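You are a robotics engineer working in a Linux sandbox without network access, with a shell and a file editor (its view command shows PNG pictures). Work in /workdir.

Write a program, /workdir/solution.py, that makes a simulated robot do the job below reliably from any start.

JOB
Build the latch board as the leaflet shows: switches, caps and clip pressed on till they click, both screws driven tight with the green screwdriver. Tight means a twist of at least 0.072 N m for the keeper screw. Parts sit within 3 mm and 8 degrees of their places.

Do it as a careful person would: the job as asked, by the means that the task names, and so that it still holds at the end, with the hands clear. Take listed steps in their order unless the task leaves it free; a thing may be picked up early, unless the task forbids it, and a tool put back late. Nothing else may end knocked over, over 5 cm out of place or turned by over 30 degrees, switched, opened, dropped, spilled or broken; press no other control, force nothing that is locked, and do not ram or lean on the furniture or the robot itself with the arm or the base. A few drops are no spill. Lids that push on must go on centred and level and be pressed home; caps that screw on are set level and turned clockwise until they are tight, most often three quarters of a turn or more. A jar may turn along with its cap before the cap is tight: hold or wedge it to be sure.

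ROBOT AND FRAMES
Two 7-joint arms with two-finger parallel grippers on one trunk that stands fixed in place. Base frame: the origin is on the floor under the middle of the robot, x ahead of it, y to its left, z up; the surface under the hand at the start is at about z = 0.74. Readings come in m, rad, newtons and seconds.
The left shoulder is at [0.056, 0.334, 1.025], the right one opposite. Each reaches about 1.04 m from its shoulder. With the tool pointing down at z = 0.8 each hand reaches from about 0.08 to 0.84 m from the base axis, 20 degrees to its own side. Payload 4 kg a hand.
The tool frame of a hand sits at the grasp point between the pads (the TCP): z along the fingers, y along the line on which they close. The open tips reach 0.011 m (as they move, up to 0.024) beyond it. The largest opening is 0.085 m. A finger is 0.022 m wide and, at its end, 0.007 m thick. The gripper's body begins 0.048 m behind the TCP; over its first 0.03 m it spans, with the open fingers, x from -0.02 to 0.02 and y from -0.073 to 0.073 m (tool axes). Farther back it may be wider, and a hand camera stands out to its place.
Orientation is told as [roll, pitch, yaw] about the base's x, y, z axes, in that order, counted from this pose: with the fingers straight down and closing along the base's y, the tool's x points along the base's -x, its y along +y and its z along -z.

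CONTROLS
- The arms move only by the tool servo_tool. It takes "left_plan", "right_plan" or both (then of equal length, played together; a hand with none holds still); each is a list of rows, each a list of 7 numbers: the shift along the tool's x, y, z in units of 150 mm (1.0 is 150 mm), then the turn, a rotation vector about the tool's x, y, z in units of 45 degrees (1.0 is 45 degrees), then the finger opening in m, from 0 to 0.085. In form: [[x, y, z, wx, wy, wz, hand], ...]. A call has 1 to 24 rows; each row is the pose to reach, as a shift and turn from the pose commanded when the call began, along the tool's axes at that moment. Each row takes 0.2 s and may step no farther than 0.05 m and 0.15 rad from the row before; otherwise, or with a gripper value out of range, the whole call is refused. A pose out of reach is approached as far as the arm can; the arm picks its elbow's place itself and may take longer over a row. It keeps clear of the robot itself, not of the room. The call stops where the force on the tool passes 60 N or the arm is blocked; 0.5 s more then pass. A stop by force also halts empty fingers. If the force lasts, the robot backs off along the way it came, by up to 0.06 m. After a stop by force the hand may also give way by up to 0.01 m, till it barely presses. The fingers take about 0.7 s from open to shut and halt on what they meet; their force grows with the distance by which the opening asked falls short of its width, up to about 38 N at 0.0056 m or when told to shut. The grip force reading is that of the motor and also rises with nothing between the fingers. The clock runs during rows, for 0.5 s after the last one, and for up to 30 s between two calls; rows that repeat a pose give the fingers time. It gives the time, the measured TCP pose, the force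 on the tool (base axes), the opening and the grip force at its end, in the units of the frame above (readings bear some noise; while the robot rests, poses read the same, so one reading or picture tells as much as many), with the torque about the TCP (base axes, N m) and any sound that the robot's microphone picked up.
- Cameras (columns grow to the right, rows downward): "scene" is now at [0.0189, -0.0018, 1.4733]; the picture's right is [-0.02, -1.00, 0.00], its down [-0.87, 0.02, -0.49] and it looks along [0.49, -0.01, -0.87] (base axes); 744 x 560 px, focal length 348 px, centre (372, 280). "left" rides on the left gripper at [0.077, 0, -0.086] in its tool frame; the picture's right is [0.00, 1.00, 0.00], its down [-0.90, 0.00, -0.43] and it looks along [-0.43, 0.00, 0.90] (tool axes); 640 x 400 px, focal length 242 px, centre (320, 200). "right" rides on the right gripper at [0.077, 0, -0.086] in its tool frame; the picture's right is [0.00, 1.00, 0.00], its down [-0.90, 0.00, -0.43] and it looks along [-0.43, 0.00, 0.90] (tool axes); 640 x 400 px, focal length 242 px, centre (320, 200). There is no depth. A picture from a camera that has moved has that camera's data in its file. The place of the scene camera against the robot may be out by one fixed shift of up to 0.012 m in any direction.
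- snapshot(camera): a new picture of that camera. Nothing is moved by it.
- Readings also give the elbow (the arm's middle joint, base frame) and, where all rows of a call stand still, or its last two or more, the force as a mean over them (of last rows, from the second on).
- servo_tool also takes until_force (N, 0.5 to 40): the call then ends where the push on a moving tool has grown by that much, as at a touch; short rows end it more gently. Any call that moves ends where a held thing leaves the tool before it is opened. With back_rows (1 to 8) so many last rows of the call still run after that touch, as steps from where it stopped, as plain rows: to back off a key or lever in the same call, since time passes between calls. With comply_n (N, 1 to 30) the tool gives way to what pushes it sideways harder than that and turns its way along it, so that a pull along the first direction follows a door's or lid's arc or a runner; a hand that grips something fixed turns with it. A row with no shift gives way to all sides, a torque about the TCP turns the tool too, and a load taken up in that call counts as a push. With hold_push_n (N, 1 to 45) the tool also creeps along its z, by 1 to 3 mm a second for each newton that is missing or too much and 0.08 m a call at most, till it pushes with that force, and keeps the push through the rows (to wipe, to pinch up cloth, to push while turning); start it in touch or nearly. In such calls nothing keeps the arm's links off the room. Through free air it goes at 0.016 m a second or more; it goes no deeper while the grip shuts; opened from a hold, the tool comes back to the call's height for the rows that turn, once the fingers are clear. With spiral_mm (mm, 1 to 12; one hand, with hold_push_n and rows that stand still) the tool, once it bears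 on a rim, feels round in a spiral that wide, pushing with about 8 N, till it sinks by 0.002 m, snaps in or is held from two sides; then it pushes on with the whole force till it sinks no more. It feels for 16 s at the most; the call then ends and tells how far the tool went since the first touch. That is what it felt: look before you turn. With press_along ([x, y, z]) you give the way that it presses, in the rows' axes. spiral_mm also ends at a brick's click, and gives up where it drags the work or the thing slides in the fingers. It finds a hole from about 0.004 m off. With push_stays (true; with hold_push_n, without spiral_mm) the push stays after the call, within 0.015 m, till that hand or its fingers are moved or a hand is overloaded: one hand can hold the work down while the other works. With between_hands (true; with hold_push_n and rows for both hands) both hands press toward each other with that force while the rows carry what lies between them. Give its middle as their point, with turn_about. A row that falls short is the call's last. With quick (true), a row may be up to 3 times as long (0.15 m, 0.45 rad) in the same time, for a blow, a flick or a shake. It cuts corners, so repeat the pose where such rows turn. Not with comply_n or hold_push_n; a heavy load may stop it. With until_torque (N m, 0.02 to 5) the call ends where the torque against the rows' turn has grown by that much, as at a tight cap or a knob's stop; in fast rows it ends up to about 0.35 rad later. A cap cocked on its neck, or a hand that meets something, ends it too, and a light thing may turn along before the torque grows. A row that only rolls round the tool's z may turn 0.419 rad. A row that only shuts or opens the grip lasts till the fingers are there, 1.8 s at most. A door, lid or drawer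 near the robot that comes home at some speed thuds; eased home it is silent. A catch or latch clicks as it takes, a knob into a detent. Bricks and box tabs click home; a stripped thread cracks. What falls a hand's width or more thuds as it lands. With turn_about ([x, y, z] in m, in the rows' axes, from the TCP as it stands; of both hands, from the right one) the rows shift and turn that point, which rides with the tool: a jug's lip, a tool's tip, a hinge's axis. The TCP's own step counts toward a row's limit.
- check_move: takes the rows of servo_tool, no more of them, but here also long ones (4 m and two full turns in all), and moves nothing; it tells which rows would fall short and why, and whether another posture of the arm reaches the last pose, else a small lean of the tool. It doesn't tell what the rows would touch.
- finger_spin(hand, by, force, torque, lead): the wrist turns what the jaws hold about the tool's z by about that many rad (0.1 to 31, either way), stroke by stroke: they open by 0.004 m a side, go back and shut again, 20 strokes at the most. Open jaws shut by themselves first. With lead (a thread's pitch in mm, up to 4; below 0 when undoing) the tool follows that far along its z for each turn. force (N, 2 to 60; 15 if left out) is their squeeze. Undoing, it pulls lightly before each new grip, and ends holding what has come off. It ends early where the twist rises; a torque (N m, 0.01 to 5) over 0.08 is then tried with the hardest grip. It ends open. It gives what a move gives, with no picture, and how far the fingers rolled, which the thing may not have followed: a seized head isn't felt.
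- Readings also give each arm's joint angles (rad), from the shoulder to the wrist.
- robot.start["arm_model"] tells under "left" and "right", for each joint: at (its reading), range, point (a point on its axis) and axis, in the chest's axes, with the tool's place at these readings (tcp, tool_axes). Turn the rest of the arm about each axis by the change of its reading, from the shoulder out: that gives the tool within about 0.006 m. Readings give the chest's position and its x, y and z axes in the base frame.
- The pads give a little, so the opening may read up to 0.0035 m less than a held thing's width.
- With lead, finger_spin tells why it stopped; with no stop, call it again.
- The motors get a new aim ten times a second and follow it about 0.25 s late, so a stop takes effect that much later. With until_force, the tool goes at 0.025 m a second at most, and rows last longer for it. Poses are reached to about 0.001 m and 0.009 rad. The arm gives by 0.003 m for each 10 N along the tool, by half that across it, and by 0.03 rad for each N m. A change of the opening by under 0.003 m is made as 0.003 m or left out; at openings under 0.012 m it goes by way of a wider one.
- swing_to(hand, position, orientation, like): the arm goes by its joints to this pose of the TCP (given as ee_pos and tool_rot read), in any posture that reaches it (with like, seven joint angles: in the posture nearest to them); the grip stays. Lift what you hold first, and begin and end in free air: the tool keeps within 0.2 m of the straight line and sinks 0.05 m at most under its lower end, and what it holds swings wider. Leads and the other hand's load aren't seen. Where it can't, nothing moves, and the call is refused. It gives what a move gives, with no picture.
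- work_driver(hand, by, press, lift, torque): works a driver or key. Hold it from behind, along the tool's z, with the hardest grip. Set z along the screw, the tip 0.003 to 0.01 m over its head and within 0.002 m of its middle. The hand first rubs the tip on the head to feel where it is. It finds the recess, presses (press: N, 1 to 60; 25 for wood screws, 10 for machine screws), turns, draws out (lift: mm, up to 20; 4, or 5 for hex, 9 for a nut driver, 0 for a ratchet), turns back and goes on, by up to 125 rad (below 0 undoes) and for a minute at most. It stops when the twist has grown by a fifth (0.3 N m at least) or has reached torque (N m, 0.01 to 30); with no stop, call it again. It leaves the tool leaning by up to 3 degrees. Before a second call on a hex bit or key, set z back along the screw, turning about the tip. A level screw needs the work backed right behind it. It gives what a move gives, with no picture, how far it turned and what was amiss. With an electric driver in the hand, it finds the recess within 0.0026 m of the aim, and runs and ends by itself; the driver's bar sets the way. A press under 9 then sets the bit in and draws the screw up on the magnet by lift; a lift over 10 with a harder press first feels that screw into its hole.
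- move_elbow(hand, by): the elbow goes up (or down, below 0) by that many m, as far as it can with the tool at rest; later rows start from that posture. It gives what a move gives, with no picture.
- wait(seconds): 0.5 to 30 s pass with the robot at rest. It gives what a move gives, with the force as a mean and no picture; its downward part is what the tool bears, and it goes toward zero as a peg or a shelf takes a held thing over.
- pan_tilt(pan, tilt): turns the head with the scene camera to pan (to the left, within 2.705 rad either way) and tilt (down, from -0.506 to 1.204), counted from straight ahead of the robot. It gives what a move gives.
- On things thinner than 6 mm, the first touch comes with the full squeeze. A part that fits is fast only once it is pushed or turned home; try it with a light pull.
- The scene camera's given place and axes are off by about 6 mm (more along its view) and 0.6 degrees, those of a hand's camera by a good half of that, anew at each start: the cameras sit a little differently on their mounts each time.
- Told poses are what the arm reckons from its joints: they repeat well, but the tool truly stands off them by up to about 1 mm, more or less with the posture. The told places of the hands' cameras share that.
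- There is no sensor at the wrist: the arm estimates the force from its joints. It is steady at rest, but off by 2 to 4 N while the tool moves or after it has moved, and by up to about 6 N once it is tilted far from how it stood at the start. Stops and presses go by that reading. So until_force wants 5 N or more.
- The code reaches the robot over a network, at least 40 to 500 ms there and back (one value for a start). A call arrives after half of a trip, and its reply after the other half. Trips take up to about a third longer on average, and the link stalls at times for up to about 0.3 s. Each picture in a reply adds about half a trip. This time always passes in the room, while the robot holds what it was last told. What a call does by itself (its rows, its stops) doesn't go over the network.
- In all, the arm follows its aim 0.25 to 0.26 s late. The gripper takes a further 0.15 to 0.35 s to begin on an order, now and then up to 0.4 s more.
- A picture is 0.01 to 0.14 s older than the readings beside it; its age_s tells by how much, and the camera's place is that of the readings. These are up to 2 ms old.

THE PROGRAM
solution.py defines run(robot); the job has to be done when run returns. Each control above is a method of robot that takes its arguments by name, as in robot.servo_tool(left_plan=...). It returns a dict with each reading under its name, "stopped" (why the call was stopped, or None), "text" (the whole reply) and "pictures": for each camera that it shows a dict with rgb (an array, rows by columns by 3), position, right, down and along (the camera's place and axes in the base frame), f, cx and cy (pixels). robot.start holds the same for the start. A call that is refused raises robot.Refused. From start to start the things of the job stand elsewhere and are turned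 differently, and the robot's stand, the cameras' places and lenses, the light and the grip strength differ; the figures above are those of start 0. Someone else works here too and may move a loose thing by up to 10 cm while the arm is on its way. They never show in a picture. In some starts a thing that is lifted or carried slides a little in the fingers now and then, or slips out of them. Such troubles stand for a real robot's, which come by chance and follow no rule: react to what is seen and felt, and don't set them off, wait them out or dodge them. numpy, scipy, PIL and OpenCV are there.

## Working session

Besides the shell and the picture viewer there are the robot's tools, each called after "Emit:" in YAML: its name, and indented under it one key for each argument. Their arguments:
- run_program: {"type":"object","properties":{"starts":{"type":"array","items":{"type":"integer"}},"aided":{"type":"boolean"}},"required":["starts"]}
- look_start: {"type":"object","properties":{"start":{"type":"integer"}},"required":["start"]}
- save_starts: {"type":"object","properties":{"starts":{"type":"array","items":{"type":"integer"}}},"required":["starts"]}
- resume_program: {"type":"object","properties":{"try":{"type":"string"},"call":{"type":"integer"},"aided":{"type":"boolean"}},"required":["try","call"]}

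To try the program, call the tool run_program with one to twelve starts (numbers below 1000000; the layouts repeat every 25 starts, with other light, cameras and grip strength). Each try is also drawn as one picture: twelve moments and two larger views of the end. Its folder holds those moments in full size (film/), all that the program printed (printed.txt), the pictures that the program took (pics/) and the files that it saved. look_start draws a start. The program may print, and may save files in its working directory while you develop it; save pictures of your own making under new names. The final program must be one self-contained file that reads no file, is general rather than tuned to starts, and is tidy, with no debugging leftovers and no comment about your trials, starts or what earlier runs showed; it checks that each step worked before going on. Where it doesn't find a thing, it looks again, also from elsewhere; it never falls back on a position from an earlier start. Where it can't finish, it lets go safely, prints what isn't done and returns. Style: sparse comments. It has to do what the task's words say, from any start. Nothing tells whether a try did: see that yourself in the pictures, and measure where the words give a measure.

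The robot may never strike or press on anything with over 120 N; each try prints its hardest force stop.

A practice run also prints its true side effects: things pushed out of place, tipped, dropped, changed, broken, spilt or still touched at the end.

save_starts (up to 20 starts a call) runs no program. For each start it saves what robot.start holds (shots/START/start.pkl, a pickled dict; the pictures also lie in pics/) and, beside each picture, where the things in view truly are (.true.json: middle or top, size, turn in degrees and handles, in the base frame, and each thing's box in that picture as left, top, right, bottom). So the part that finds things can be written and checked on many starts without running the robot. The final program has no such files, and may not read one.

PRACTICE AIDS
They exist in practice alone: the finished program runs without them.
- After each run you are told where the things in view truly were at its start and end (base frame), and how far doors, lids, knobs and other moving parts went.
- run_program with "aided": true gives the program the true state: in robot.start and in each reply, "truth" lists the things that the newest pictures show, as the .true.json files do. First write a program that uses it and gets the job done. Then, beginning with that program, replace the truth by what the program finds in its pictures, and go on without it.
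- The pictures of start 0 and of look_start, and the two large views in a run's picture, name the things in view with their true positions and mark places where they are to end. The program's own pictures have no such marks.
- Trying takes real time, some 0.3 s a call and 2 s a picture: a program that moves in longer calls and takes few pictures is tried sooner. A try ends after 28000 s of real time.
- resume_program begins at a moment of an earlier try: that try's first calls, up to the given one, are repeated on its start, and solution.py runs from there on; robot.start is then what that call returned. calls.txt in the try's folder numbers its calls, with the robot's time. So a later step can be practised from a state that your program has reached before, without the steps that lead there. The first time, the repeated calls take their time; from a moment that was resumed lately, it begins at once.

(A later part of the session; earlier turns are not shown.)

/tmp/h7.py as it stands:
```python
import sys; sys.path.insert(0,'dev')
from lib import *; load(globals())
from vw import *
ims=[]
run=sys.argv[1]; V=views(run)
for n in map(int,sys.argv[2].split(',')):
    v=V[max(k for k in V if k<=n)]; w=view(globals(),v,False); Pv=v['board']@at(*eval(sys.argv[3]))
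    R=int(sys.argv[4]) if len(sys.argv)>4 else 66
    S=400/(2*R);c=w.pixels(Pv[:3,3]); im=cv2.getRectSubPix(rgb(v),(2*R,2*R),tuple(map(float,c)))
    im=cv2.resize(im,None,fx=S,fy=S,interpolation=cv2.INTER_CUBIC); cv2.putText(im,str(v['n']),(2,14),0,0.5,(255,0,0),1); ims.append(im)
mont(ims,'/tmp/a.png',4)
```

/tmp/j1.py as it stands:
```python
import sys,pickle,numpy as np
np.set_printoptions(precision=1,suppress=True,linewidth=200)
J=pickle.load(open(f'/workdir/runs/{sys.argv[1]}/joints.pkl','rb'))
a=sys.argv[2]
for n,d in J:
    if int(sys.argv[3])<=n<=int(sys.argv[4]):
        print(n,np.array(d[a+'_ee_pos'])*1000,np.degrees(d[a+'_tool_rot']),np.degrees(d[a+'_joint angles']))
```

View /tmp/a.png

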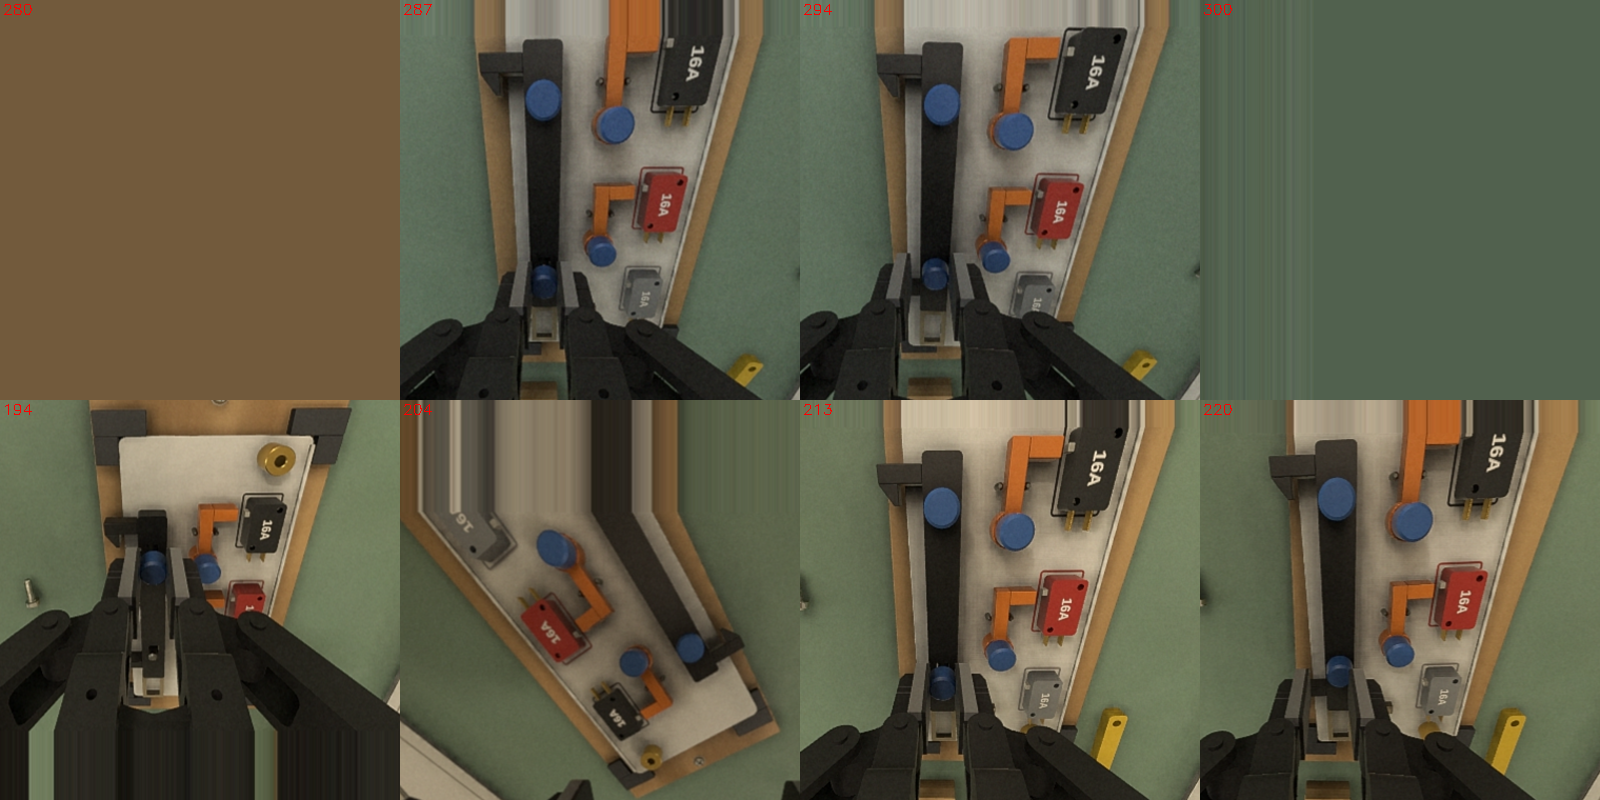

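```bash
cd /workdir && awk '/drive  /{f++} f>=1' runs/043_start100/log.txt | grep -v "= sunk\|= twirl" | cut -c1-190 | head -150
```

```text
 379    696  drive  <screw -94,30>
 379    696   fetch_driver  L
 379    696    take  screwdriver ([500.   0. 860.][ 35.2  35.2 -84.9]) R
 379    696     = find (<screwdriver r0 [427.7 -24.7] yaw93 s0.90>)
 379    696     = plan <T R w25/37 lean9 roll0 st0.0 ->-1 g[ 0.   0.  13.2]>
 382    704     = approach <screwdriver r0 [428.3 -23.2] yaw92 s0.84>
 382    704     pick  <screwdriver r0 [428.3 -23.2] yaw92 s0.84> <T R w25/37 lean9 roll0 st0.0 ->-1 g[ 0.   0.  13.2]>
 384    709      . r 5 {'until_force': 6} [428.9 -33.2 764.3] F [ 0.7 -1.  -0.3] Mz-0.05 w36.8 stopped in row 5 (right hand): FORCE
 386    711    = take <T R w25/37 lean9 roll0 st0.0 ->-1 g[ 0.   0.  13.2]>
 387    711    = measure_hold pic387 ok True d[-0.9  0.1  0.9] r[-0.  -0.7 -0.2]
 387    711    hand_over  R
 392    723     = measure_driver found None tip [114.3  -1.7   3.5] d[ 1.4 -1.4 -3. ] r[ 0.1  1.1 -0.4]
 393    728     . l 18 {'until_force': 10} [500.5  31.6 892.1] F [-0.8  1.6 -1.4] Mz0.11 w55.2 
 393    728     seize  L 8
 395    731     = seize [0. 0. 0.][0. 0. 0.]
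 399    734     = measure_driver found None tip [ -1.    1.5 155.4] d[-0.4  1.5 -0.4] r[-0.6 -0.1  0. ]
 405    742     = centre_bit [ -1.3   2.1 155.4] -> [ -1.3   2.1 156.3]
 405    742     = centre_bit [ -1.3   2.1 156.3] -> [ -1.3   2.1 156.4]
 405    742    = true_up found None tip [ -1.3   2.1 156.4] d[-0.3  0.6  1. ] r[-0.2 -0.2 -0. ]
 415    765   = riding None
 415    765   = measure_board (pic412 pic415) found 0.583 d[0.3 0.4 0.2] r[-0.   0.  -0.1]
 415    765   = measure_board (pic412 pic415) found 0.588 d[0.  0.  0.1] r[-0.  0. -0.]
 415    765   = measure_board (pic415) found 0.614 d[ 0.1  0.5 -0. ] r[ 0.  0. -0.]
 415    765   = measure_board (pic415) found 0.606 d[-0.  0.  0.] r[0. 0. 0.]
 415    765   = measure_board (pic412 pic415) found 0.565 d[-0.1 -0.4  0.2] r[-0.   0.   0.1]
 415    765   = head_lean [ 0. -0.  0.]
 416    765    = measure_board (pic416) found 0.606 d[-0.1 -0.2  0.1] r[-0.   0.  -0.1]
 416    765   = line_up tip [ -1.3   0.8 156.4] head [672.8 164.7 778.7]
 419    771   . l 6 {'until_force': 5} [671.8 165.5 934.1] F [-0.9  1.3  0.3] Mz0.13 w28.8 stopped in row 5 (left hand): FORCE
 420    777    . l 24 {'hold_push_n': 10, 'until_torque': 0.3} [674.2 163.9 931.6] F [-0.8 -0.1  6.8] Mz0.02 w28.8 
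 421    780    . l 11 {'hold_push_n': 10, 'until_torque': 0.3} [672.  162.9 931.5] F [-3.   1.5 10. ] Mz0.04 w28.8 
 425    788    = measure_board (pic425) found 0.599 d[-0.2 -0.5  0.2] r[-0.   0.  -0.1]
 425    788   = line_up tip [ -1.3   0.8 156.4] head [672.6 164.2 778.9]
 428    792   . l 6 {'until_force': 5} [671.  164.3 931.6] F [-0.8  1.2  0.3] Mz0.06 w28.8 stopped in row 6 (left hand): FORCE
 429    798    . l 24 {'hold_push_n': 10, 'until_torque': 0.3} [674.3 163.1 930. ] F [-0.8  2.6  7.3] Mz-0.09 w28.8 
 430    801    . l 11 {'hold_push_n': 10, 'until_torque': 0.3} [672.3 162.3 929.8] F [-2.4  0.9 10.8] Mz-0.04 w28.8 
 434    809    = measure_board (pic434) found 0.607 d[-0.3  0.2  0.1] r[-0.   0.   0.1]
 434    809   = line_up tip [ -1.3   0.8 156.4] head [672.3 164.4 779. ]
 437    814   . l 7 {'until_force': 5} [670.9 164.8 930. ] F [-1.   0.8  1.2] Mz0.02 w28.8 stopped in row 7 (left hand): FORCE
 438    819    . l 24 {'hold_push_n': 10, 'until_torque': 0.3} [674.7 163.4 929.4] F [-1.3  1.7  8.5] Mz0.00 w28.8 
 439    822    . l 11 {'hold_push_n': 10, 'until_torque': 0.3} [672.  162.9 929.2] F [-2.   1.1  8.4] Mz-0.11 w28.8 
 443    830    = measure_board (pic443) found 0.63 d[ 0.5 -0.1  0.1] r[-0.  0.  0.]
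 443    830   = line_up tip [ -1.3   0.9 156.4] head [672.8 164.4 779.1]
 446    835   . l 7 {'until_force': 5} [671.8 164.9 932. ] F [-1.1  2.1  0.6] Mz0.05 w28.8 stopped in row 6 (left hand): FORCE
 447    840    . l 24 {'hold_push_n': 10, 'until_torque': 0.3} [673.  162.8 931.8] F [-3.3  0.7  8.5] Mz-0.05 w28.8 
 448    844    . l 11 {'hold_push_n': 10, 'until_torque': 0.3} [672.1 162.5 929.5] F [-3.1  1.3  9. ] Mz-0.03 w28.8 
 452    852    = measure_board (pic452) found 0.618 d[ 0.1 -0.4  0.1] r[-0.   0.  -0.3]
 452    852   = line_up tip [ -1.3   0.4 156.4] head [672.9 163.9 779.2]
 455    857   . l 7 {'until_force': 5} [671.1 165.9 929.6] F [-0.8  0.8 -0.3] Mz0.01 w28.8 stopped in row 7 (left hand): FORCE
 456    862    . l 24 {'hold_push_n': 10, 'until_torque': 0.3} [674.3 163.8 929.5] F [-1.4  0.5  8.4] Mz-0.05 w28.8 
 457    865    . l 11 {'hold_push_n': 10, 'until_torque': 0.3} [672.2 162.9 928.2] F [-2.2  0.6 10.3] Mz-0.01 w28.8 
 461    874    = measure_board (pic461) found 0.623 d[-0.5  0.5  0.1] r[-0.   0.   0.2]
 461    874   = line_up tip [ -1.3   0.4 156.4] head [672.3 164.4 779.3]
 464    878   . l 8 {'until_force': 5} [671.3 164.9 928.6] F [-0.1  0.7 -1.8] Mz0.04 w28.8 stopped in row 8 (left hand): FORCE
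 465    884    . l 24 {'hold_push_n': 10, 'until_torque': 0.3} [674.8 162.8 927.5] F [-1.1  1.7  8.2] Mz-0.02 w28.8 
 466    887    . l 11 {'hold_push_n': 10, 'until_torque': 0.3} [672.5 162.1 927.7] F [-2.6 -0.3  9.8] Mz-0.15 w28.8 
 470    895    = measure_board (pic470) found 0.619 d[-0.   0.2 -0. ] r[ 0.   0.  -0.1]
 470    895   = line_up tip [ -1.3   0.6 156.4] head [672.3 164.6 779.3]
 473    899   . l 8 {'until_force': 5} [671.3 165.4 930.5] F [-1.5  2.3 -0.6] Mz0.00 w28.8 stopped in row 7 (left hand): FORCE
 474    905    . l 24 {'hold_push_n': 10, 'until_torque': 0.3} [672.8 162.2 930.2] F [-1.9  0.5  9.9] Mz0.04 w28.8 
 475    908    . l 11 {'hold_push_n': 10, 'until_torque': 0.3} [671.7 162.7 926.9] F [-3.4  1.1 10.4] Mz0.14 w28.8 
 479    916    = measure_board (pic479) found 0.625 d[-0.1 -0.  -0. ] r[-0.   0.   0.1]
 479    916   = line_up tip [ -1.3   0.6 156.4] head [672.3 164.6 779.3]
 482    921   . l 8 {'until_force': 5} [670.8 165.9 927.3] F [ 1.4  1.2 -0.5] Mz0.08 w28.8 stopped in row 7 (left hand): FORCE
 483    926    . l 24 {'hold_push_n': 10, 'until_torque': 0.3} [674.2 163.3 926.5] F [-0.7  1.1  8.8] Mz-0.03 w28.8 
 484    930    . l 11 {'hold_push_n': 10, 'until_torque': 0.3} [671.5 162.1 926.2] F [-2.4  0.6  9.7] Mz-0.04 w28.8 
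 488    938    = measure_board (pic488) found 0.616 d[ 0.3 -0.3  0.1] r[-0.  0.  0.]
 488    938   = line_up tip [ -1.3   0.8 156.4] head [672.5 164.4 779.3]
 491    942   . l 9 {'until_force': 5} [670.3 165.1 927.2] F [ 0.   0.9 -0.3] Mz0.06 w28.8 stopped in row 8 (left hand): FORCE
 492    948    . l 24 {'hold_push_n': 10, 'until_torque': 0.3} [674.9 163.2 925.8] F [-1.1  1.5  9.2] Mz-0.02 w28.8 
 493    952    . l 11 {'hold_push_n': 10, 'until_torque': 0.3} [671.9 162.7 925.8] F [-2.4  0.7  8.2] Mz0.19 w28.8 
 497    960    = measure_board (pic497) found 0.604 d[ 1.3  0.1 -0.1] r[ 0.  -0.  -0.7]
 497    960   = line_up tip [ -1.3   0.8 156.4] head [673.8 164.5 779.3]
 500    965   . l 9 {'until_force': 5} [672.1 165.4 930.8] F [-0.9  1.4  0.4] Mz0.04 w28.8 stopped in row 7 (left hand): FORCE
 501    966    . l 24 {'hold_push_n': 10, 'until_torque': 0.3} [672.2 165.6 930.8] F [-1.8  0.9 -0.8] Mz0.01 w28.8 stopped in row 4 (left hand): the torque grew by the amount asked
 502    967    . l 11 {'hold_push_n': 10, 'until_torque': 0.22} [672.4 165.9 930.8] F [-1.5  1.2 -0.1] Mz-0.04 w28.8 stopped in row 4 (left hand): the torque grew by the amount asked
 503    968    . l 11 {'hold_push_n': 10, 'until_torque': 0.22} [672.4 165.7 930.8] F [-1.   0.1  0.6] Mz0.01 w28.8 stopped in row 4 (left hand): the torque grew by the amount asked
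 503    968   withdraw  L <screw -94,30>
 506    976    . l 7 {'until_force': 10} [672.4 165.5 930.8] F [0.5 0.7 0.2] Mz-0.08 w28.8 
 509    983    . l 6 {'until_force': 10} [672.7 165.6 931.1] F [-2.3  1.2 -1.8] Mz0.16 w28.8 
 512    990    . l 7 {'until_force': 10} [672.5 165.5 930.9] F [-0.1  0.1 -0.9] Mz0.00 w28.8 
 515    992    = measure_board (pic515) found 0.591 d[-0.3 -0.5 -0.1] r[ 0.  -0.   0.2]
 515    992   = line_up tip [ -1.3   0.9 156.4] head [673.5 164.  779.1]
 518    997   . l 9 {'until_force': 5} [671.8 165.2 932. ] F [-0.9  1.9 -0.3] Mz0.07 w28.8 stopped in row 6 (left hand): FORCE
 519    998    . l 24 {'hold_push_n': 10, 'until_torque': 0.3} [672.8 165.4 930.8] F [-0.3  0.4 -0.8] Mz0.08 w28.8 stopped in row 6 (left hand): the torque grew by the amount asked
 520   1000    . l 11 {'hold_push_n': 10, 'until_torque': 0.22} [674.1 165.2 930.8] F [-1.9  0.4  1.2] Mz-0.02 w28.8 stopped in row 5 (left hand): the torque grew by the amount asked
 521   1001    . l 11 {'hold_push_n': 10, 'until_torque': 0.22} [675.  165.5 930.8] F [-0.4  0.1  0.4] Mz0.14 w28.8 stopped in row 4 (left hand): the torque grew by the amount asked
 521   1001   withdraw  L <screw -94,30>
 525   1008  = drive 
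 525   1008  drive  <screw 94,30>
 525   1008   fetch_driver  L
 536   1029     = centre_bit [ -2.5   1.  155. ] -> [ -2.5   0.8 156.2]
 536   1029     = centre_bit [ -2.5   0.8 156.2] -> [ -2.5   0.8 156.2]
 536   1029    = true_up found None tip [ -2.5   0.8 156.2] d[-1.2 -0.1 -0.2] r[-0.1 -0.4 -0. ]
 546   1053   = riding None
 546   1053   = measure_board (pic543 pic546) found 0.571 d[0.4 0.2 0.2] r[-0.  0. -1.]
 546   1053   = measure_board (pic543 pic546) found 0.532 d[-0.  -0.   0.2] r[ 0.   0.  -0.1]
 546   1053   = measure_board (pic546) found 0.527 d[-0.3 -0.4 -0. ] r[ 0.   0.  -0.2]
 546   1053   = measure_board (pic546) found 0.529 d[-0. -0. -0.] r[ 0.  0. -0.]
 546   1053   = measure_board (pic543 pic546) found 0.577 d[ 0.4  0.2 -0.1] r[ 0. -0. -0.]
 546   1053   = head_lean [ 0. -0.  0.]
 547   1053    = measure_board (pic547) found 0.54 d[ 0.2  0.2 -0. ] r[0.  0.  0.1]
 547   1053   = line_up tip [ -2.5   0.8 156.2] head [673.  -23.8 779.4]
 550   1058   . l 6 {'until_force': 5} [661.  -15.9 931.3] F [-1.1  0.3  1.2] Mz0.10 w28.8 stopped in row 6 (left hand): FORCE
 551   1064    . l 24 {'hold_push_n': 10, 'until_torque': 0.3} [664.6 -19.8 930.1] F [-1.9  0.   8.8] Mz-0.08 w28.8 
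 552   1067    . l 11 {'hold_push_n': 10, 'until_torque': 0.3} [661.2 -19.2 929.8] F [-3.   2.   9.3] Mz0.05 w28.8 
 556   1075    = measure_board (pic556) found 0.538 d[ 0.1  0.3 -0. ] r[ 0.  -0.   0.1]
 556   1075   = line_up tip [ -2.5   0.8 156.2] head [673.1 -23.5 779.3]
 559   1080   . l 7 {'until_force': 5} [660.5 -16.2 929.7] F [-0.5  0.5  0.9] Mz0.07 w28.8 stopped in row 7 (left hand): FORCE
 560   1085    . l 24 {'hold_push_n': 10, 'until_torque': 0.3} [664.2 -20.9 929.3] F [-1.5  0.9  8.9] Mz-0.03 w28.8 
 561   1088    . l 11 {'hold_push_n': 10, 'until_torque': 0.3} [660.9 -20.4 928.8] F [-2.8  0.5  8.1] Mz-0.09 w28.8 
 565   1097    = measure_board (pic565) found 0.559 d[ 0.2  1.3 -0.1] r[ 0.  -0.   0.2]
 565   1097   = line_up tip [ -2.5   0.7 156.2] head [673.3 -22.2 779.3]
 568   1101   . l 7 {'until_force': 5} [661.4 -13.5 928.9] F [-1.5  0.9  0.8] Mz0.01 w28.8 stopped in row 7 (left hand): FORCE
 569   1107    . l 24 {'hold_push_n': 10, 'until_torque': 0.3} [664.8 -18.9 928.8] F [-3.3  1.9  7. ] Mz-0.06 w28.8 
 570   1110    . l 11 {'hold_push_n': 10, 'until_torque': 0.3} [660.7 -17.7 928.3] F [-3.3  0.8  9.3] Mz0.07 w28.8 
 574   1118    = measure_board (pic574) found 0.536 d[-0.   0.9 -0.1] r[ 0. -0.  0.]
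 574   1118   = line_up tip [ -2.5   0.8 156.2] head [673.3 -21.4 779.2]
 577   1122   . l 7 {'until_force': 5} [661.1 -12.6 931.4] F [-0.4  0.9  0.2] Mz0.03 w28.8 stopped in row 6 (left hand): FORCE
 578   1128    . l 24 {'hold_push_n': 10, 'until_torque': 0.3} [664.5 -18.5 928.3] F [-4.5  0.7  9.9] Mz-0.09 w28.8 
 579   1132    . l 11 {'hold_push_n': 10, 'until_torque': 0.3} [660.6 -18.2 927.8] F [-4.3  0.2  9.4] Mz0.07 w28.8 
 583   1140    = measure_board (pic583) found 0.557 d[ 0.4  2.6 -0. ] r[ 0.  -0.   0.2]
 583   1140   = line_up tip [ -2.5   1.  156.2] head [673.7 -18.8 779.2]
 586   1145   . l 8 {'until_force': 5} [661.1 -11.4 927.5] F [-0.4  0.4  0.7] Mz0.09 w28.8 stopped in row 8 (left hand): FORCE
 587   1151    . l 24 {'hold_push_n': 10, 'until_torque': 0.3} [664.8 -16.5 927.7] F [-3.4  1.7  7.9] Mz0.01 w28.8 
 588   1154    . l 11 {'hold_push_n': 10, 'until_torque': 0.3} [660.9 -15.7 927.2] F [-3.7  0.9  8.6] Mz0.03 w28.8 
 592   1162    = measure_board (pic592) found 0.553 d[ 0.4  1.6 -0. ] r[ 0. -0.  0.]
 592   1162   = line_up tip [ -2.5   1.3 156.2] head [674.1 -17.2 779.2]
 595   1167   . l 8 {'until_force': 5} [660.9  -9.6 927.1] F [-2.1  0.4 -0.9] Mz0.00 w28.8 stopped in row 8 (left hand): FORCE
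 596   1173    . l 24 {'hold_push_n': 10, 'until_torque': 0.3} [665.5 -13.1 926.9] F [-2.8  0.2  7.9] Mz0.11 w28.8 
 597   1176    . l 11 {'hold_push_n': 10, 'until_torque': 0.3} [660.9 -13.6 926.6] F [-2.1  2.5  9.1] Mz-0.05 w28.8 
 601   1184    = measure_board (pic601) found 0.545 d[-0.1 -0.2 -0. ] r[ 0.  -0.  -0.1]
 601   1184   = line_up tip [ -2.5   1.3 156.2] head [674.  -17.4 779.1]
 604   1188   . l 8 {'until_force': 5} [660.6 -10.1 926.5] F [-2.  -0.7 -0.2] Mz0.09 w28.8 stopped in row 8 (left hand): FORCE
 605   1194    . l 24 {'hold_push_n': 10, 'until_torque': 0.3} [664.7 -14.5 926.4] F [-2.4  0.1  7.9] Mz-0.03 w28.8 
 606   1197    . l 11 {'hold_push_n': 10, 'until_torque': 0.3} [660.8 -14.3 926. ] F [-2.6  0.2  7.5] Mz0.08 w28.8 
 610   1205    = measure_board (pic610) found 0.525 d[ 0.   1.1 -0. ] r[ 0.  -0.   0.1]
 610   1205   = line_up tip [ -2.5   1.3 156.2] head [674.  -16.3 779.1]
 613   1210   . l 8 {'until_force': 5} [661.8  -8.3 926. ] F [ 0.4 -0.1  0.9] Mz0.05 w28.8 stopped in row 8 (left hand): FORCE
 614   1216    . l 24 {'hold_push_n': 10, 'until_torque': 0.3} [665.4 -13.3 925.8] F [-2.8  1.  10.8] Mz-0.01 w28.8 
 615   1218    . l 11 {'hold_push_n': 10, 'until_torque': 0.3} [661.7 -12.9 925.3] F [-4.5  1.9  9.4] Mz0.08 w28.8 
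 619   1227    = measure_board (pic619) found 0.531 d[-0.1 -0.4 -0. ] r[ 0. -0.  0.]
 619   1227   = line_up tip [ -2.5   1.5 156.2] head [673.9 -16.7 779.1]
 622   1232   . l 9 {'until_force': 5} [660.9  -9.3 926. ] F [-1.1 -0.5 -1.3] Mz0.10 w28.8 stopped in row 9 (left hand): FORCE
 623   1238    . l 24 {'hold_push_n': 10, 'until_torque': 0.3} [667.   -7.4 925.4] F [-1.2  0.  -0.2] Mz0.01 w28.8 stopped in row 17 (left hand): the torque grew by the amount asked
 624   1239    . l 11 {'hold_push_n': 10, 'until_torque': 0.22} [667.1  -7.1 925.4] F [-0.1  0.3 -0.3] Mz0.05 w28.8 stopped in row 4 (left hand): the torque grew by the amount asked
 625   1241    . l 11 {'hold_push_n': 10, 'until_torque': 0.22} [667.2  -7.4 925.4] F [-1.1 -0.2  1. ] Mz0.00 w28.8 stopped in row 4 (left hand): the torque grew by the amount asked
 625   1241   withdraw  L <screw 94,30>
 629   1248  = drive 
 629   1248  return_driver 
```

```bash
cd /workdir && python /tmp/j1.py 043_start100 left 491 524; python /tmp/j1.py 043_start100 left 622 629; for s in 101 103 104 105 106 107 110 111; do echo == $s; grep -B6 -A8 "withdraw" runs/043_start$s/log.txt | grep "hold_push\|withdraw\|until_force': 10" | cut -c1-140 | sed 's/{.*}//' | head -14; done
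```

```text
491 [670.3 165.1 927.2] [  0.2   0.2 -58.3] [  35.5   58.    59.9   51.9  -46.9   89.6 -114.3]
492 [674.9 163.2 925.8] [ -0.2   0.4 117.7] [ 22.5  51.2  20.   50.  -15.9  80.6  55.2]
493 [671.9 162.7 925.8] [-0.3  0.1 29.7] [ 14.8  50.6  -0.6  49.8   0.1  79.5 135.1]
494 [671.9 162.8 925.8] [-0.3  0.2 29.5] [ 14.7  50.5  -0.7  50.    0.2  79.4 135.3]
495 [671.6 162.9 944.9] [-0.2  0.1 29.2] [ 14.8  49.9  -0.9  47.7   0.5  82.3 135.5]
496 [671.6 163.4 944.2] [ -0.1  -0.1 -58.1] [  33.9   56.5   56.8   49.1  -44.4   91.  -116.6]
498 [673.  165.1 940. ] [ -0.1  -0.1 -58.1] [  33.7   56.7   56.6   49.4  -44.4   90.5 -116.2]
499 [671.9 164.6 939.7] [  0.1   0.4 -58.2] [  34.    56.9   56.8   49.2  -44.1   90.7 -116.5]
500 [672.1 165.4 930.8] [  0.    0.  -58.1] [  34.1   57.    56.3   50.8  -44.3   89.1 -115.8]
501 [672.2 165.6 930.8] [  0.   0. -65.] [  33.7   56.6   54.7   50.7  -42.9   88.6 -109.5]
502 [672.4 165.9 930.8] [  0.1   0.  -70.5] [  33.3   56.2   53.2   50.7  -41.7   88.1 -104.4]
503 [672.4 165.7 930.8] [  0.1   0.1 -76.1] [ 33.1  55.8  52.   50.7 -40.6  87.6 -99.4]
504 [672.6 166.  936.8] [  0.1   0.1 -76.1] [ 32.8  55.6  51.9  49.9 -40.4  88.5 -99.6]
506 [672.4 165.5 930.8] [  0.1   0.2 -76.1] [ 33.   55.8  51.8  50.7 -40.4  87.6 -99.5]
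507 [672.4 165.7 936.3] [  0.1   0.  -76.1] [ 32.6  55.4  51.1  50.1 -39.8  88.1 -99.9]
509 [672.7 165.6 931.1] [  0.1   0.1 -76.1] [ 32.8  55.6  51.   50.7 -39.9  87.4 -99.7]
510 [672.2 165.9 936.8] [  0.1   0.2 -76. ] [ 32.9  55.6  52.1  50.  -40.5  88.5 -99.7]
512 [672.5 165.5 930.9] [  0.1   0.2 -76.1] [ 33.   55.9  51.9  50.6 -40.5  87.7 -99.4]
513 [672.6 165.7 947.2] [  0.1   0.2 -76.1] [  32.5   55.1   51.9   48.6  -40.    89.9 -100.2]
514 [672.6 165.7 947.6] [  0.2   0.1 -58.1] [  33.8   56.4   57.1   48.6  -44.2   91.4 -116.6]
516 [671.4 164.2 939.9] [  0.2   0.1 -58.2] [  34.3   56.6   57.    49.9  -44.2   90.2 -116.2]
517 [672.7 164.4 939.2] [ -0.4  -0.2 -58.2] [  33.5   56.8   56.5   49.2  -44.7   90.8 -116.2]
518 [671.8 165.2 932. ] [  0.    0.2 -58.1] [  34.2   57.    56.6   50.5  -44.3   89.4 -116. ]
519 [672.8 165.4 930.8] [  0.2   0.1 -80.5] [ 33.   55.8  51.7  50.8 -40.5  87.4 -95. ]
520 [674.1 165.2 930.8] [  0.6   0.1 -87.5] [ 32.7  55.2  50.   51.1 -39.   86.4 -88.5]
521 [675.  165.5 930.8] [  0.8   0.1 -92.8] [ 32.3  54.9  48.7  51.2 -38.1  85.7 -83.6]
522 [675.3 165.9 936.7] [  0.8   0.  -92.8] [ 32.   54.6  48.7  50.4 -37.9  86.5 -83.8]
524 [675.3 165.7 947.1] [  0.8   0.  -92.8] [ 31.7  54.2  48.7  49.1 -37.6  88.  -84.3]
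622 [660.9  -9.3 926. ] [  3.   -3.4 -69.9] [  41.4   59.5   43.8   38.3  -37.6   86.3 -126.2]
623 [667.   -7.4 925.4] [  0.8   4.2 172.4] [ 35.5  58.6  23.4  34.7 -19.5  84.7 -14.8]
624 [667.1  -7.1 925.4] [  0.3   4.2 166.8] [ 35.2  58.6  22.3  34.6 -18.4  84.7  -9.6]
625 [667.2  -7.4 925.4] [ -0.1   3.9 162.1] [ 34.8  59.   21.3  33.5 -17.7  85.5  -5.4]
626 [667.7  -7.3 931.5] [  0.    4.  162.2] [ 34.6  58.9  21.3  32.4 -17.7  86.4  -5.5]
628 [667.2  -7.5 946.3] [  0.    4.  162.2] [ 34.2  58.8  21.2  29.8 -17.6  89.1  -6. ]
629 [667.6  -7.6 966.8] [  0.    4.  162.2] [ 33.4  59.3  21.   24.9 -17.7  93.3  -6.8]
== 101
 612   1234    . r 11  [669.7 -38.5 925.7] F [-0.8  0.9 -1.4] Mz-0.08 w28.8 stopped in row 4 (right
 613   1235    . r 11  [669.7 -38.5 925.7] F [-1.5  0.9 -0.2] Mz-0.01 w28.8 stopped in row 4 (right
 613   1235   withdraw  R <screw -94,30>
 711   1466    . r 11  [ 674.  -223.7  925.6] F [-2.1  0.6 -1.2] Mz0.02 w28.8 stopped in row 4 (rig
 712   1467    . r 11  [ 674.1 -223.7  925.6] F [-2.7  0.2 -0.8] Mz-0.06 w28.8 stopped in row 4 (ri
 712   1467   withdraw  R <screw 94,30>
 722   1491    . l 20  [499.8  -3.6 865.6] F [ 0.7 -0.7  0.9] Mz-0.12 w54.7 
== 103
 451    881    . l 24  [673.8 165.1 928.4] F [0.1 1.2 9.3] Mz-0.26 w28.8 
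 452    884    . l 11  [672.5 164.1 928.2] F [ 0.4  0.9 -0.8] Mz0.05 w28.8 stopped in row 7 (left ha
 453    886    . l 11  [671.8 164.4 928.2] F [-1.1  1.5  8.6] Mz-0.03 w28.8 
 453    886   withdraw  L <screw -94,30>
 462    910    . l 24  [673.7 165.5 927.7] F [0.  0.7 8.3] Mz-0.13 w28.8 
 463    913    . l 11  [671.3 165.8 927.7] F [-1.4  1.1  8.9] Mz-0.18 w28.8 
 490    978    . l 11  [673.2 166.8 926.4] F [-1.4 -0.1 -0.4] Mz0.06 w28.8 stopped in row 4 (left h
 491    979    . l 11  [673.1 166.3 926.2] F [ 0.8  1.2 -0.6] Mz-0.07 w28.8 stopped in row 5 (left 
 491    979   withdraw  L <screw -94,30>
 639   1320    . l 11  [662.5 -16.  923.9] F [1.1 0.4 0.1] Mz0.02 w28.8 stopped in row 3 (left hand
 640   1321    . l 11  [662.6 -16.1 924. ] F [-0.1 -0.2  0.4] Mz-0.11 w28.8 stopped in row 4 (left 
 640   1321   withdraw  L <screw 94,30>
 653   1347    . r 21  [501.9   6.8 868.2] F [-0.6  0.7 -2.7] Mz0.05 w54.8 
== 104
 447    858    . l 24  [673.9 115.  929.6] F [-1.2 -1.8  7.6] Mz-0.11 w28.8 
 448    862    . l 11  [673.3 113.7 929.7] F [ 1.4 -0.2 -0.1] Mz0.05 w28.8 stopped in row 9 (left ha
 449    865    . l 11  [672.3 112.8 929.3] F [-1.2 -1.4 10.5] Mz0.11 w28.8 
 449    865   withdraw  L <screw -94,30>
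 458    888    . l 24  [674.  114.6 929. ] F [-0.1 -0.6  9.8] Mz-0.09 w28.8 
 459    891    . l 11  [673.4 113.2 929. ] F [ 1.1 -2.4  1.1] Mz0.04 w28.8 stopped in row 7 (left ha
 460    894    . l 11  [673.  112.3 928.8] F [ 0.5 -1.8 10.5] Mz0.09 w28.8 
 460    894   withdraw  L <screw -94,30>
 469    917    . l 24  [673.8 114.6 928.5] F [ 1.8 -1.6  8.8] Mz0.08 w28.8 
 470    920    . l 11  [672.8 112.9 928.3] F [-0.1 -2.5  7.3] Mz0.17 w28.8 
 497    984    . l 11  [671.3 114.3 927.1] F [ 1.7 -2.1 -0.3] Mz-0.02 w28.8 stopped in row 4 (left 
 498    986    . l 11  [671.3 114.2 927.1] F [ 2.1 -1.4  0.5] Mz0.04 w28.8 stopped in row 4 (left h
 498    986   withdraw  L <screw -94,30>
 602   1229    . l 11  [658.1 -62.3 925.6] F [ 0.6 -0.3  0.7] Mz0.06 w28.8 stopped in row 5 (left h
== 105
 545   1245    . l 11  [672.6 113.9 925.6] F [0.8 0.5 1.2] Mz0.05 w28.9 stopped in row 5 (left hand
 546   1246    . l 11  [672.5 114.  925.6] F [1.2 0.2 1. ] Mz-0.04 w28.9 stopped in row 4 (left han
 546   1246   withdraw  L <screw -94,30>
 648   1518    . l 11  [656.4 -63.3 924.2] F [1.6 1.2 1.6] Mz-0.06 w28.9 stopped in row 4 (left han
 649   1520    . l 11  [656.6 -63.6 924.5] F [1.  0.3 1.8] Mz-0.07 w28.9 stopped in row 4 (left han
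 649   1520   withdraw  L <screw 94,30>
 660   1547    . r 20  [500.5   5.4 867.6] F [ 1.2 -0.4 -3.6] Mz0.36 w54.9 
== 106
 484   1080    . r 11  [657.5  54.1 924.8] F [-0.4 -0.9  2.3] Mz0.00 w28.8 stopped in row 3 (right 
 485   1081    . r 11  [657.5  53.9 924.8] F [ 0.3 -1.5  3.4] Mz0.05 w28.8 stopped in row 4 (right 
 485   1081   withdraw  R <screw -94,30>
 537   1219    . r 24  [ 673.4 -122.9  928.6] F [ 1.1 -1.5  4.1] Mz0.07 w28.8 stopped in row 17 (rig
 538   1222    . r 11  [ 674.2 -122.9  928.7] F [-0.3 -1.9  7.7] Mz0.07 w28.8 
 538   1222   withdraw  R <screw 94,30>
 547   1245    . r 24  [ 674.3 -124.7  928.1] F [-2.4 -2.4  9.5] Mz0.00 w28.8 
 548   1248    . r 11  [ 673.  -125.5  927.8] F [-2.6 -3.1  9.9] Mz-0.06 w28.8 
 585   1349    . r 11  [ 673.5 -124.4  925.8] F [-0.9 -1.9  3.2] Mz-0.06 w28.8 stopped in row 4 (ri
 586   1350    . r 11  [ 673.5 -124.5  925.8] F [-1.4 -2.1  2.5] Mz-0.06 w28.8 stopped in row 4 (ri
 586   1350   withdraw  R <screw 94,30>
 596   1377    . l 19  [500.   -3.3 865.3] F [0.3 1.6 1.9] Mz0.11 w55.2 
== 107
 560   1262    . l 11  [712.7 118.1 925.9] F [-0.1  0.2  0.9] Mz-0.08 w28.8 stopped in row 4 (left 
 561   1264    . l 11  [713.5 117.5 926. ] F [0.1 1.  0.3] Mz-0.11 w28.8 stopped in row 4 (left han
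 561   1264   withdraw  L <screw -94,30>
 664   1534    . l 11  [696.1 -56.1 923.2] F [-1.3  0.   0.9] Mz-0.14 w28.8 stopped in row 4 (left 
 665   1536    . l 11  [696.4 -57.8 923.1] F [-2.5  0.7  1.2] Mz-0.03 w28.8 stopped in row 4 (left 
 665   1536   withdraw  L <screw 94,30>
 677   1564    . r 20  [499.8   3.4 867.1] F [ 0.1 -2.  -0.1] Mz0.00 w54.7 
== 110
 485    908    . r 11  [658.4  54.1 925. ] F [2.  1.2 1. ] Mz-0.13 w28.8 stopped in row 4 (right ha
 486    910    . r 11  [658.7  53.8 925. ] F [1.1 0.8 0.5] Mz-0.13 w28.8 stopped in row 4 (right ha
 486    910   withdraw  R <screw -94,30>
 556   1075    . r 24  [ 672.3 -124.9  927.5] F [-0.6  0.6  8.2] Mz-0.19 w28.8 
 557   1078    . r 11  [ 672.9 -124.3  927.7] F [ 1.   1.4 -2. ] Mz-0.01 w28.8 stopped in row 6 (rig
 558   1081    . r 11  [ 674.  -123.5  927.3] F [1.  0.2 9.1] Mz-0.04 w28.8 
 558   1081   withdraw  R <screw 94,30>
 567   1103    . r 24  [ 673.1 -124.2  926.9] F [0.2 0.3 9.7] Mz-0.08 w28.8 
 568   1107    . r 11  [ 673.7 -123.6  926.8] F [ 2.  -1.4  9.6] Mz-0.02 w28.8 
 586   1147    . r 11  [ 672.3 -124.2  925.9] F [ 2.1 -0.5 -1.7] Mz-0.08 w28.8 stopped in row 4 (ri
 587   1148    . r 11  [ 672.5 -124.6  925.9] F [ 2.1  0.5 -0.6] Mz0.02 w28.8 stopped in row 4 (rig
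 587   1148   withdraw  R <screw 94,30>
 597   1171    . l 19  [499.2  -3.3 864.8] F [-0.1  1.4 -0.5] Mz0.06 w54.7 
== 111
 494    989    . r 11  [669.8 -37.1 926.7] F [-0.7  0.9  1.1] Mz0.03 w28.9 stopped in row 4 (right 
 495    990    . r 11  [669.5 -37.  926.7] F [-2.3 -0.4 -1.6] Mz0.19 w28.9 stopped in row 4 (right 
 495    990   withdraw  R <screw -94,30>
 593   1220    . r 11  [ 672.4 -223.6  926.6] F [-1.2  1.6  0.2] Mz0.18 w28.9 stopped in row 4 (rig
 594   1221    . r 11  [ 672.4 -223.5  926.6] F [-1.   1.5 -0.9] Mz0.10 w28.9 stopped in row 4 (rig
 594   1221   withdraw  R <screw 94,30>
 604   1246    . l 19  [499.7  -2.7 866. ] F [0.2 1.4 1.5] Mz-0.20 w54.7 
```

```bash
cd /workdir && python /tmp/h7.py 043_start100 488,497,515,543,546,583,619,633 "(0,0,0)" 200; cat src/50_kinds.py src/62_strays.py
```

```text
# ---------------------------------------------------------------- kinds of parts

# Colours as (log red / green, log blue / green), less those of the mat.
TINTS = {"mat": (0, 0), "plain": (0.16, 0.12), "red": (0.98, 0.02), "orange": (0.66, -0.45), "wood": (0.39, -0.27),
         "yellow": (0.34, -0.84), "blue": (-0.17, 0.55), "green": (-0.45, -0.36)}
UPRIGHT, UPSIDE_DOWN, ON_EDGE, ON_END = np.eye(4), turn(EX, np.pi), turn(EX, -np.pi / 2), turn(EY, np.pi / 2)


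class Grip:
    """A way to pinch a part, in mm. lean: how far (degrees) the hand may lean if it is to seat the part from
    this grip; None if the grip only serves to lay the part down another way."""

    def __init__(self, point, axis, width, lean=None):
        self.point, self.axis, self.width, self.lean = np.array(point) * MM, axis, width * MM, lean


class Kind:
    """rests: the ways it can lie, each with the turn after which it looks the same again. It is seated from
    the first of them, and the first `usual` are the likely ones."""

    def __init__(self, name, shape, tint, rests, grips, usual=1):
        self.name, self.shape, self.tint, self.grips, self.usual = name, shape, tint, grips, usual
        self.rests = []
        for T, period in rests:
            corners = apply(T, shape.corners)
            low, high = corners.min(0), corners.max(0)
            self.rests.append((pose(-np.r_[(low + high)[:2] / 2, low[2]]) @ T, period * DEG))
        self.middle = (shape.corners.min(0) + shape.corners.max(0)) / 2
        self.radius = float(np.linalg.norm(shape.corners - self.middle, axis=1).max())
        self.skin = np.vstack([solid.skin(1.5 * MM) for solid in shape.solids])
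        self.volume = sum(ConvexHull(solid.corners).volume for solid in shape.solids)

    def lying(self, rest, x, y, yaw):
        return pose([x, y, TABLE], rot(EZ * yaw)) @ self.rests[rest][0]


def switch_kind(name, tint):
    return Kind(name, SWITCH, tint, [(UPRIGHT, 360), (UPSIDE_DOWN, 360), (ON_EDGE, 360), (inv(ON_END), 360)],
                [Grip((6.5, 0, 5), EY, 17.2, 30), Grip((0, 0, 5), EZ, 10)])


BLACK_SWITCH, GREY_SWITCH = switch_kind("black switch", "plain"), switch_kind("grey switch", "plain")
RED_SWITCH = switch_kind("red switch", "red")
CAM_LEVER = Kind("cam lever", LEVER, "orange", [(UPRIGHT, 360), (UPSIDE_DOWN, 360), (ON_EDGE @ UPSIDE_DOWN, 360)],
                 [Grip((-12.5, 2, 4.4), EX, 41, 25), Grip((0, 0, 4.4), EY, 16), Grip((-14, 0, 4.4), EZ, 8.8)])
LATCH_SLIDE = Kind("latch slide", SLIDE, "plain", [(UPRIGHT, 360), (UPSIDE_DOWN, 360), (ON_EDGE, 360)],
                   [Grip((x, 0, 4.5), EY, 16, 30) for x in (0, -20, 15)] + [Grip((0, 0, 4.5), EZ, 9)])
PUSH_CAP = Kind("cap", CAP, "blue", [(UPRIGHT, 0), (ON_END, 360), (UPSIDE_DOWN, 0)], [Grip((0, 0, 5), EY, 14, 25)])
WIRE_CLIP = Kind("clip", CLIP, "green", [(UPRIGHT, 180), (ON_END, 360), (ON_EDGE, 360), (UPSIDE_DOWN, 180)],
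                 [Grip((0, 0, 9), EX, 14, 25), Grip((0, 0, 9), EY, 14)], usual=3)
RETURN_SPRING = Kind("spring", SPRING, "plain", [(UPRIGHT, 180)], [Grip((0, 0, 0), EY, 9.7, 25)])
KEEPER_BAR = Kind("keeper bar", BAR, "yellow", [(UPRIGHT, 180), (ON_EDGE, 180)],
                  [Grip((x, 0, 4), EY, 12.4, 30) for x in (0, -30, 30)] + [Grip((x, 0, 4), EY, 12.4) for x in (-60, 60)]
                  + [Grip((0, 0, 4), EZ, 8)])
KEEPER_SCREW = Kind("screw", SCREW, "plain", [(turn(EY, 81 * DEG), 360), (UPSIDE_DOWN, 0)], [Grip((0, 0, 2), EY, 8, 7)])
SCREWDRIVER = Kind("screwdriver", DRIVER, "green", [(turn(EY, 4 * DEG), 360)],
                   [Grip((-6, 0, 0), EY, 25, 12), Grip((-6, 0, 7), EY, 25)]
                   + [Grip((x, 0, z), EY, 32) for x in (-50, -70) for z in (0, 7)])
KINDS = (BLACK_SWITCH, RED_SWITCH, GREY_SWITCH, CAM_LEVER, LATCH_SLIDE, PUSH_CAP, WIRE_CLIP, RETURN_SPRING, KEEPER_BAR,
         KEEPER_SCREW, SCREWDRIVER)
SHINY = (KEEPER_SCREW, RETURN_SPRING)
TERMINALS = np.array([(x, y, 6) for x in (18, 20, 22) for y in (-4, 4)]) * MM


# ---------------------------------------------------------------- parts that lie anyhow

class Stray:
    """Looks for a part of one kind in views from all round, whatever it lies on. also: poses not to count."""

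    def __init__(self, bench, kind, views, also=()):
        self.bench, self.kind, self.views, self.relief = bench, kind, views, bench.relief(clutter=False)
        self.known = [(shape, T) for shape, T, _ in bench.mounted()]
        self.skin = np.random.default_rng(0).permutation(kind.skin)[:200]
        self.codes = [self.code(view, [(kind.shape, T) for T in also]) for view in views]

    def code(self, view, also):
        """For each pixel: OWN where the part may show, HIDDEN where known things or the robot are, else BARE."""
        kind, floors = self.kind, {BOARD.solids[0]: self.bench.board, FIXTURE.solids[0]: self.bench.fixture}
        covered, alike = np.zeros((2, *view.blind.shape), np.uint8)
        for shape, T in self.known + also + [(p.kind.shape, p.T) for p in self.bench.loose]:
            for solid in (s for s in shape.solids if s not in floors):
                view.paint(solid, T, covered)
                if shape is kind.shape or kind.tint in ("orange", "yellow") and shape in (BOARD, SWITCH):
                    view.paint(solid, T, alike)
        hidden, own = grown(covered | view.blind, 2), region(view, kind)
        rest = ~hidden
        for solid, T in floors.items():
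            whole, top = np.zeros((2, *hidden.shape), np.uint8)
            view.paint(solid, T, whole)
            view.paint(Solid(solid.rings[[1, 1]] / MM), T, top)
            whole, top = grown(whole, 3) & rest, ~grown(top == 0, 3) & rest
            if top.sum() > 200:
                own[top] = (odd_pixels(view, top) & (own | (kind.tint == "plain")))[top]
            hidden, rest = hidden | whole & ~top, rest & ~whole
        if kind is SCREWDRIVER:
            own |= view.dark & grown(own, 60) & ~hidden
        if kind.shape is SWITCH:
            hidden |= grown(own, 20) & grown(tinted(view, "orange wood yellow") & rest | tinted(view, "yellow"))
        own = grown(closed(own & ~(hidden if kind.tint == "plain" else grown(alike, 2)), 5))
        return np.where(own, OWN, HIDDEN * hidden)

    def at(self, points):
        """The codes that the views have for these points."""
        codes = np.full((len(self.views), *points.shape[:-1]), HIDDEN)
        for view, code, out in zip(self.views, self.codes, codes):
            uv = view.pixels(points)
            shown = view.shows(uv)
            out[shown] = code[tuple(np.rint(uv[shown]).astype(int).T[::-1])]
        return codes

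    def hull(self, place, within):
        """Points throughout the thing near a place that is most like the part; None if there is none."""
        step, kind = max(within / 60, MM), self.kind
        grid = np.mgrid[-within:within:step, -within:within:step, 0:0.055:step].transpose(1, 2, 3, 0) + [*place[:2], TABLE]
        free = (grid[..., 2] > self.relief.fine[self.relief.index(grid)] + MM) & ~self.bench.big[self.bench.cell(grid)]
        codes = self.at(grid)
        solid = free & np.all(codes != BARE, 0) & (np.sum(codes == OWN, 0) >= 2)
        labels, count = ndimage.label(ndimage.binary_opening(solid, np.ones((2, 2, 2))), np.ones((3, 3, 3)))
        fits = []
        for points in (grid[labels == label] for label in range(1, count + 1)):
            span = np.percentile(np.linalg.norm((points - points.mean(0))[:, :2], axis=1), 80)
            share = len(points) * step ** 3 / kind.volume
            if span < 1.2 * kind.radius + 0.002 and share > 0.25 and self.bench.ours(points.mean(0)):
                fits.append((abs(np.log(share / 2)) + 5 * dist(points.mean(0)[:2], place[:2]), points))
        return min(fits, key=lambda f: f[0])[1] if fits else None

    def agreement(self, poses):
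        """How well the part, in each of these poses, keeps within the silhouettes and rests on what is under it."""
        points = self.skin @ np.swapaxes(poses[..., :3, :3], -1, -2) + poses[..., None, :3, 3]
        sunk = points[..., 2] < self.relief.fine[self.relief.index(points)] - MM
        return (np.array([-1, 1, 1, 0.7])[self.at(points)].mean(0) - 2 * sunk - 8 * (points[..., 2] - TABLE)).mean(-1)

    def settle(self, poses):
        """The few best poses that a random search finds from these."""
        kind, chance = self.kind, np.random.default_rng(0)
        for size in np.geomspace(4, 0.5, 16):
            shifts, turns = chance.normal(size=(2, 40, 3)) * chance.random((40, 1)) * size * MM
            turns = turns * 1.3 / np.maximum([0.015, kind.radius, kind.radius], 0.015)
            steps = [pose(kind.middle + d, rot(w)) @ pose(-kind.middle) for d, w in zip(shifts, turns)]
            tried = poses[:, None] @ np.array(steps + [np.eye(4)])
            merit = self.agreement(tried)
            poses = tried[np.arange(len(poses)), merit.argmax(1)][np.argsort(-merit.max(1))[:6 if size > 1.5 else 4]]
        return poses

    def pose(self, hull):
        """The pose in which the part fills the hull, by its silhouettes and then by its edges."""
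        kind, middle, fits = self.kind, hull.mean(0), []
        axis = np.linalg.svd((hull - middle)[:, :2], full_matrices=False)[2][0]
        yaws = np.arctan2(axis[1], axis[0]) + np.arange(0, 360, 180 if kind.radius > 0.05 else 30) * DEG
        spots = [tuple(np.rint(uv[view.shows(uv)]).astype(int).T[::-1]) for view in self.views for uv in [view.pixels(hull)]]

        def judged(T):
            found, freedom = 0, slack(2, [6, 0.12 / kind.radius, 0.12 / kind.radius])
            if kind not in SHINY:
                T, found = fit(kind.shape, T, self.views, freedom, T[:3, :3], self.known)
            filled = [grown(view.cover(kind.shape, T), 2)[spot][code[spot] == OWN]
                      for view, code, spot in zip(self.views, self.codes, spots)]
            return 2 * found + self.agreement(T) + np.concatenate(filled).mean(), T
        for rest, period in kind.rests:
            starts = [pose(middle - 3 * MM * EZ, rot(EZ * yaw) @ rest[:3, :3]) @ pose(-kind.middle) for yaw in yaws]
            fits += map(judged, self.settle(np.array(starts if period else starts[:1])))
        for _ in range(0 if kind in SHINY else 2):
            T, body = max(fits, key=lambda f: f[0])[1], kind.shape.solids[0].corners.mean(0)
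            turns = [EX * a * DEG for a in (0, -60, -30, 30, 60, 180)] + [EY * np.pi, EZ * np.pi]
            fits += [judged(shifted(T @ pose(body, rot(w)) @ pose(-body), -EZ * d * MM)) for w in turns for d in (0, 3)]
        return max(fits, key=lambda f: f[0])[1]
```

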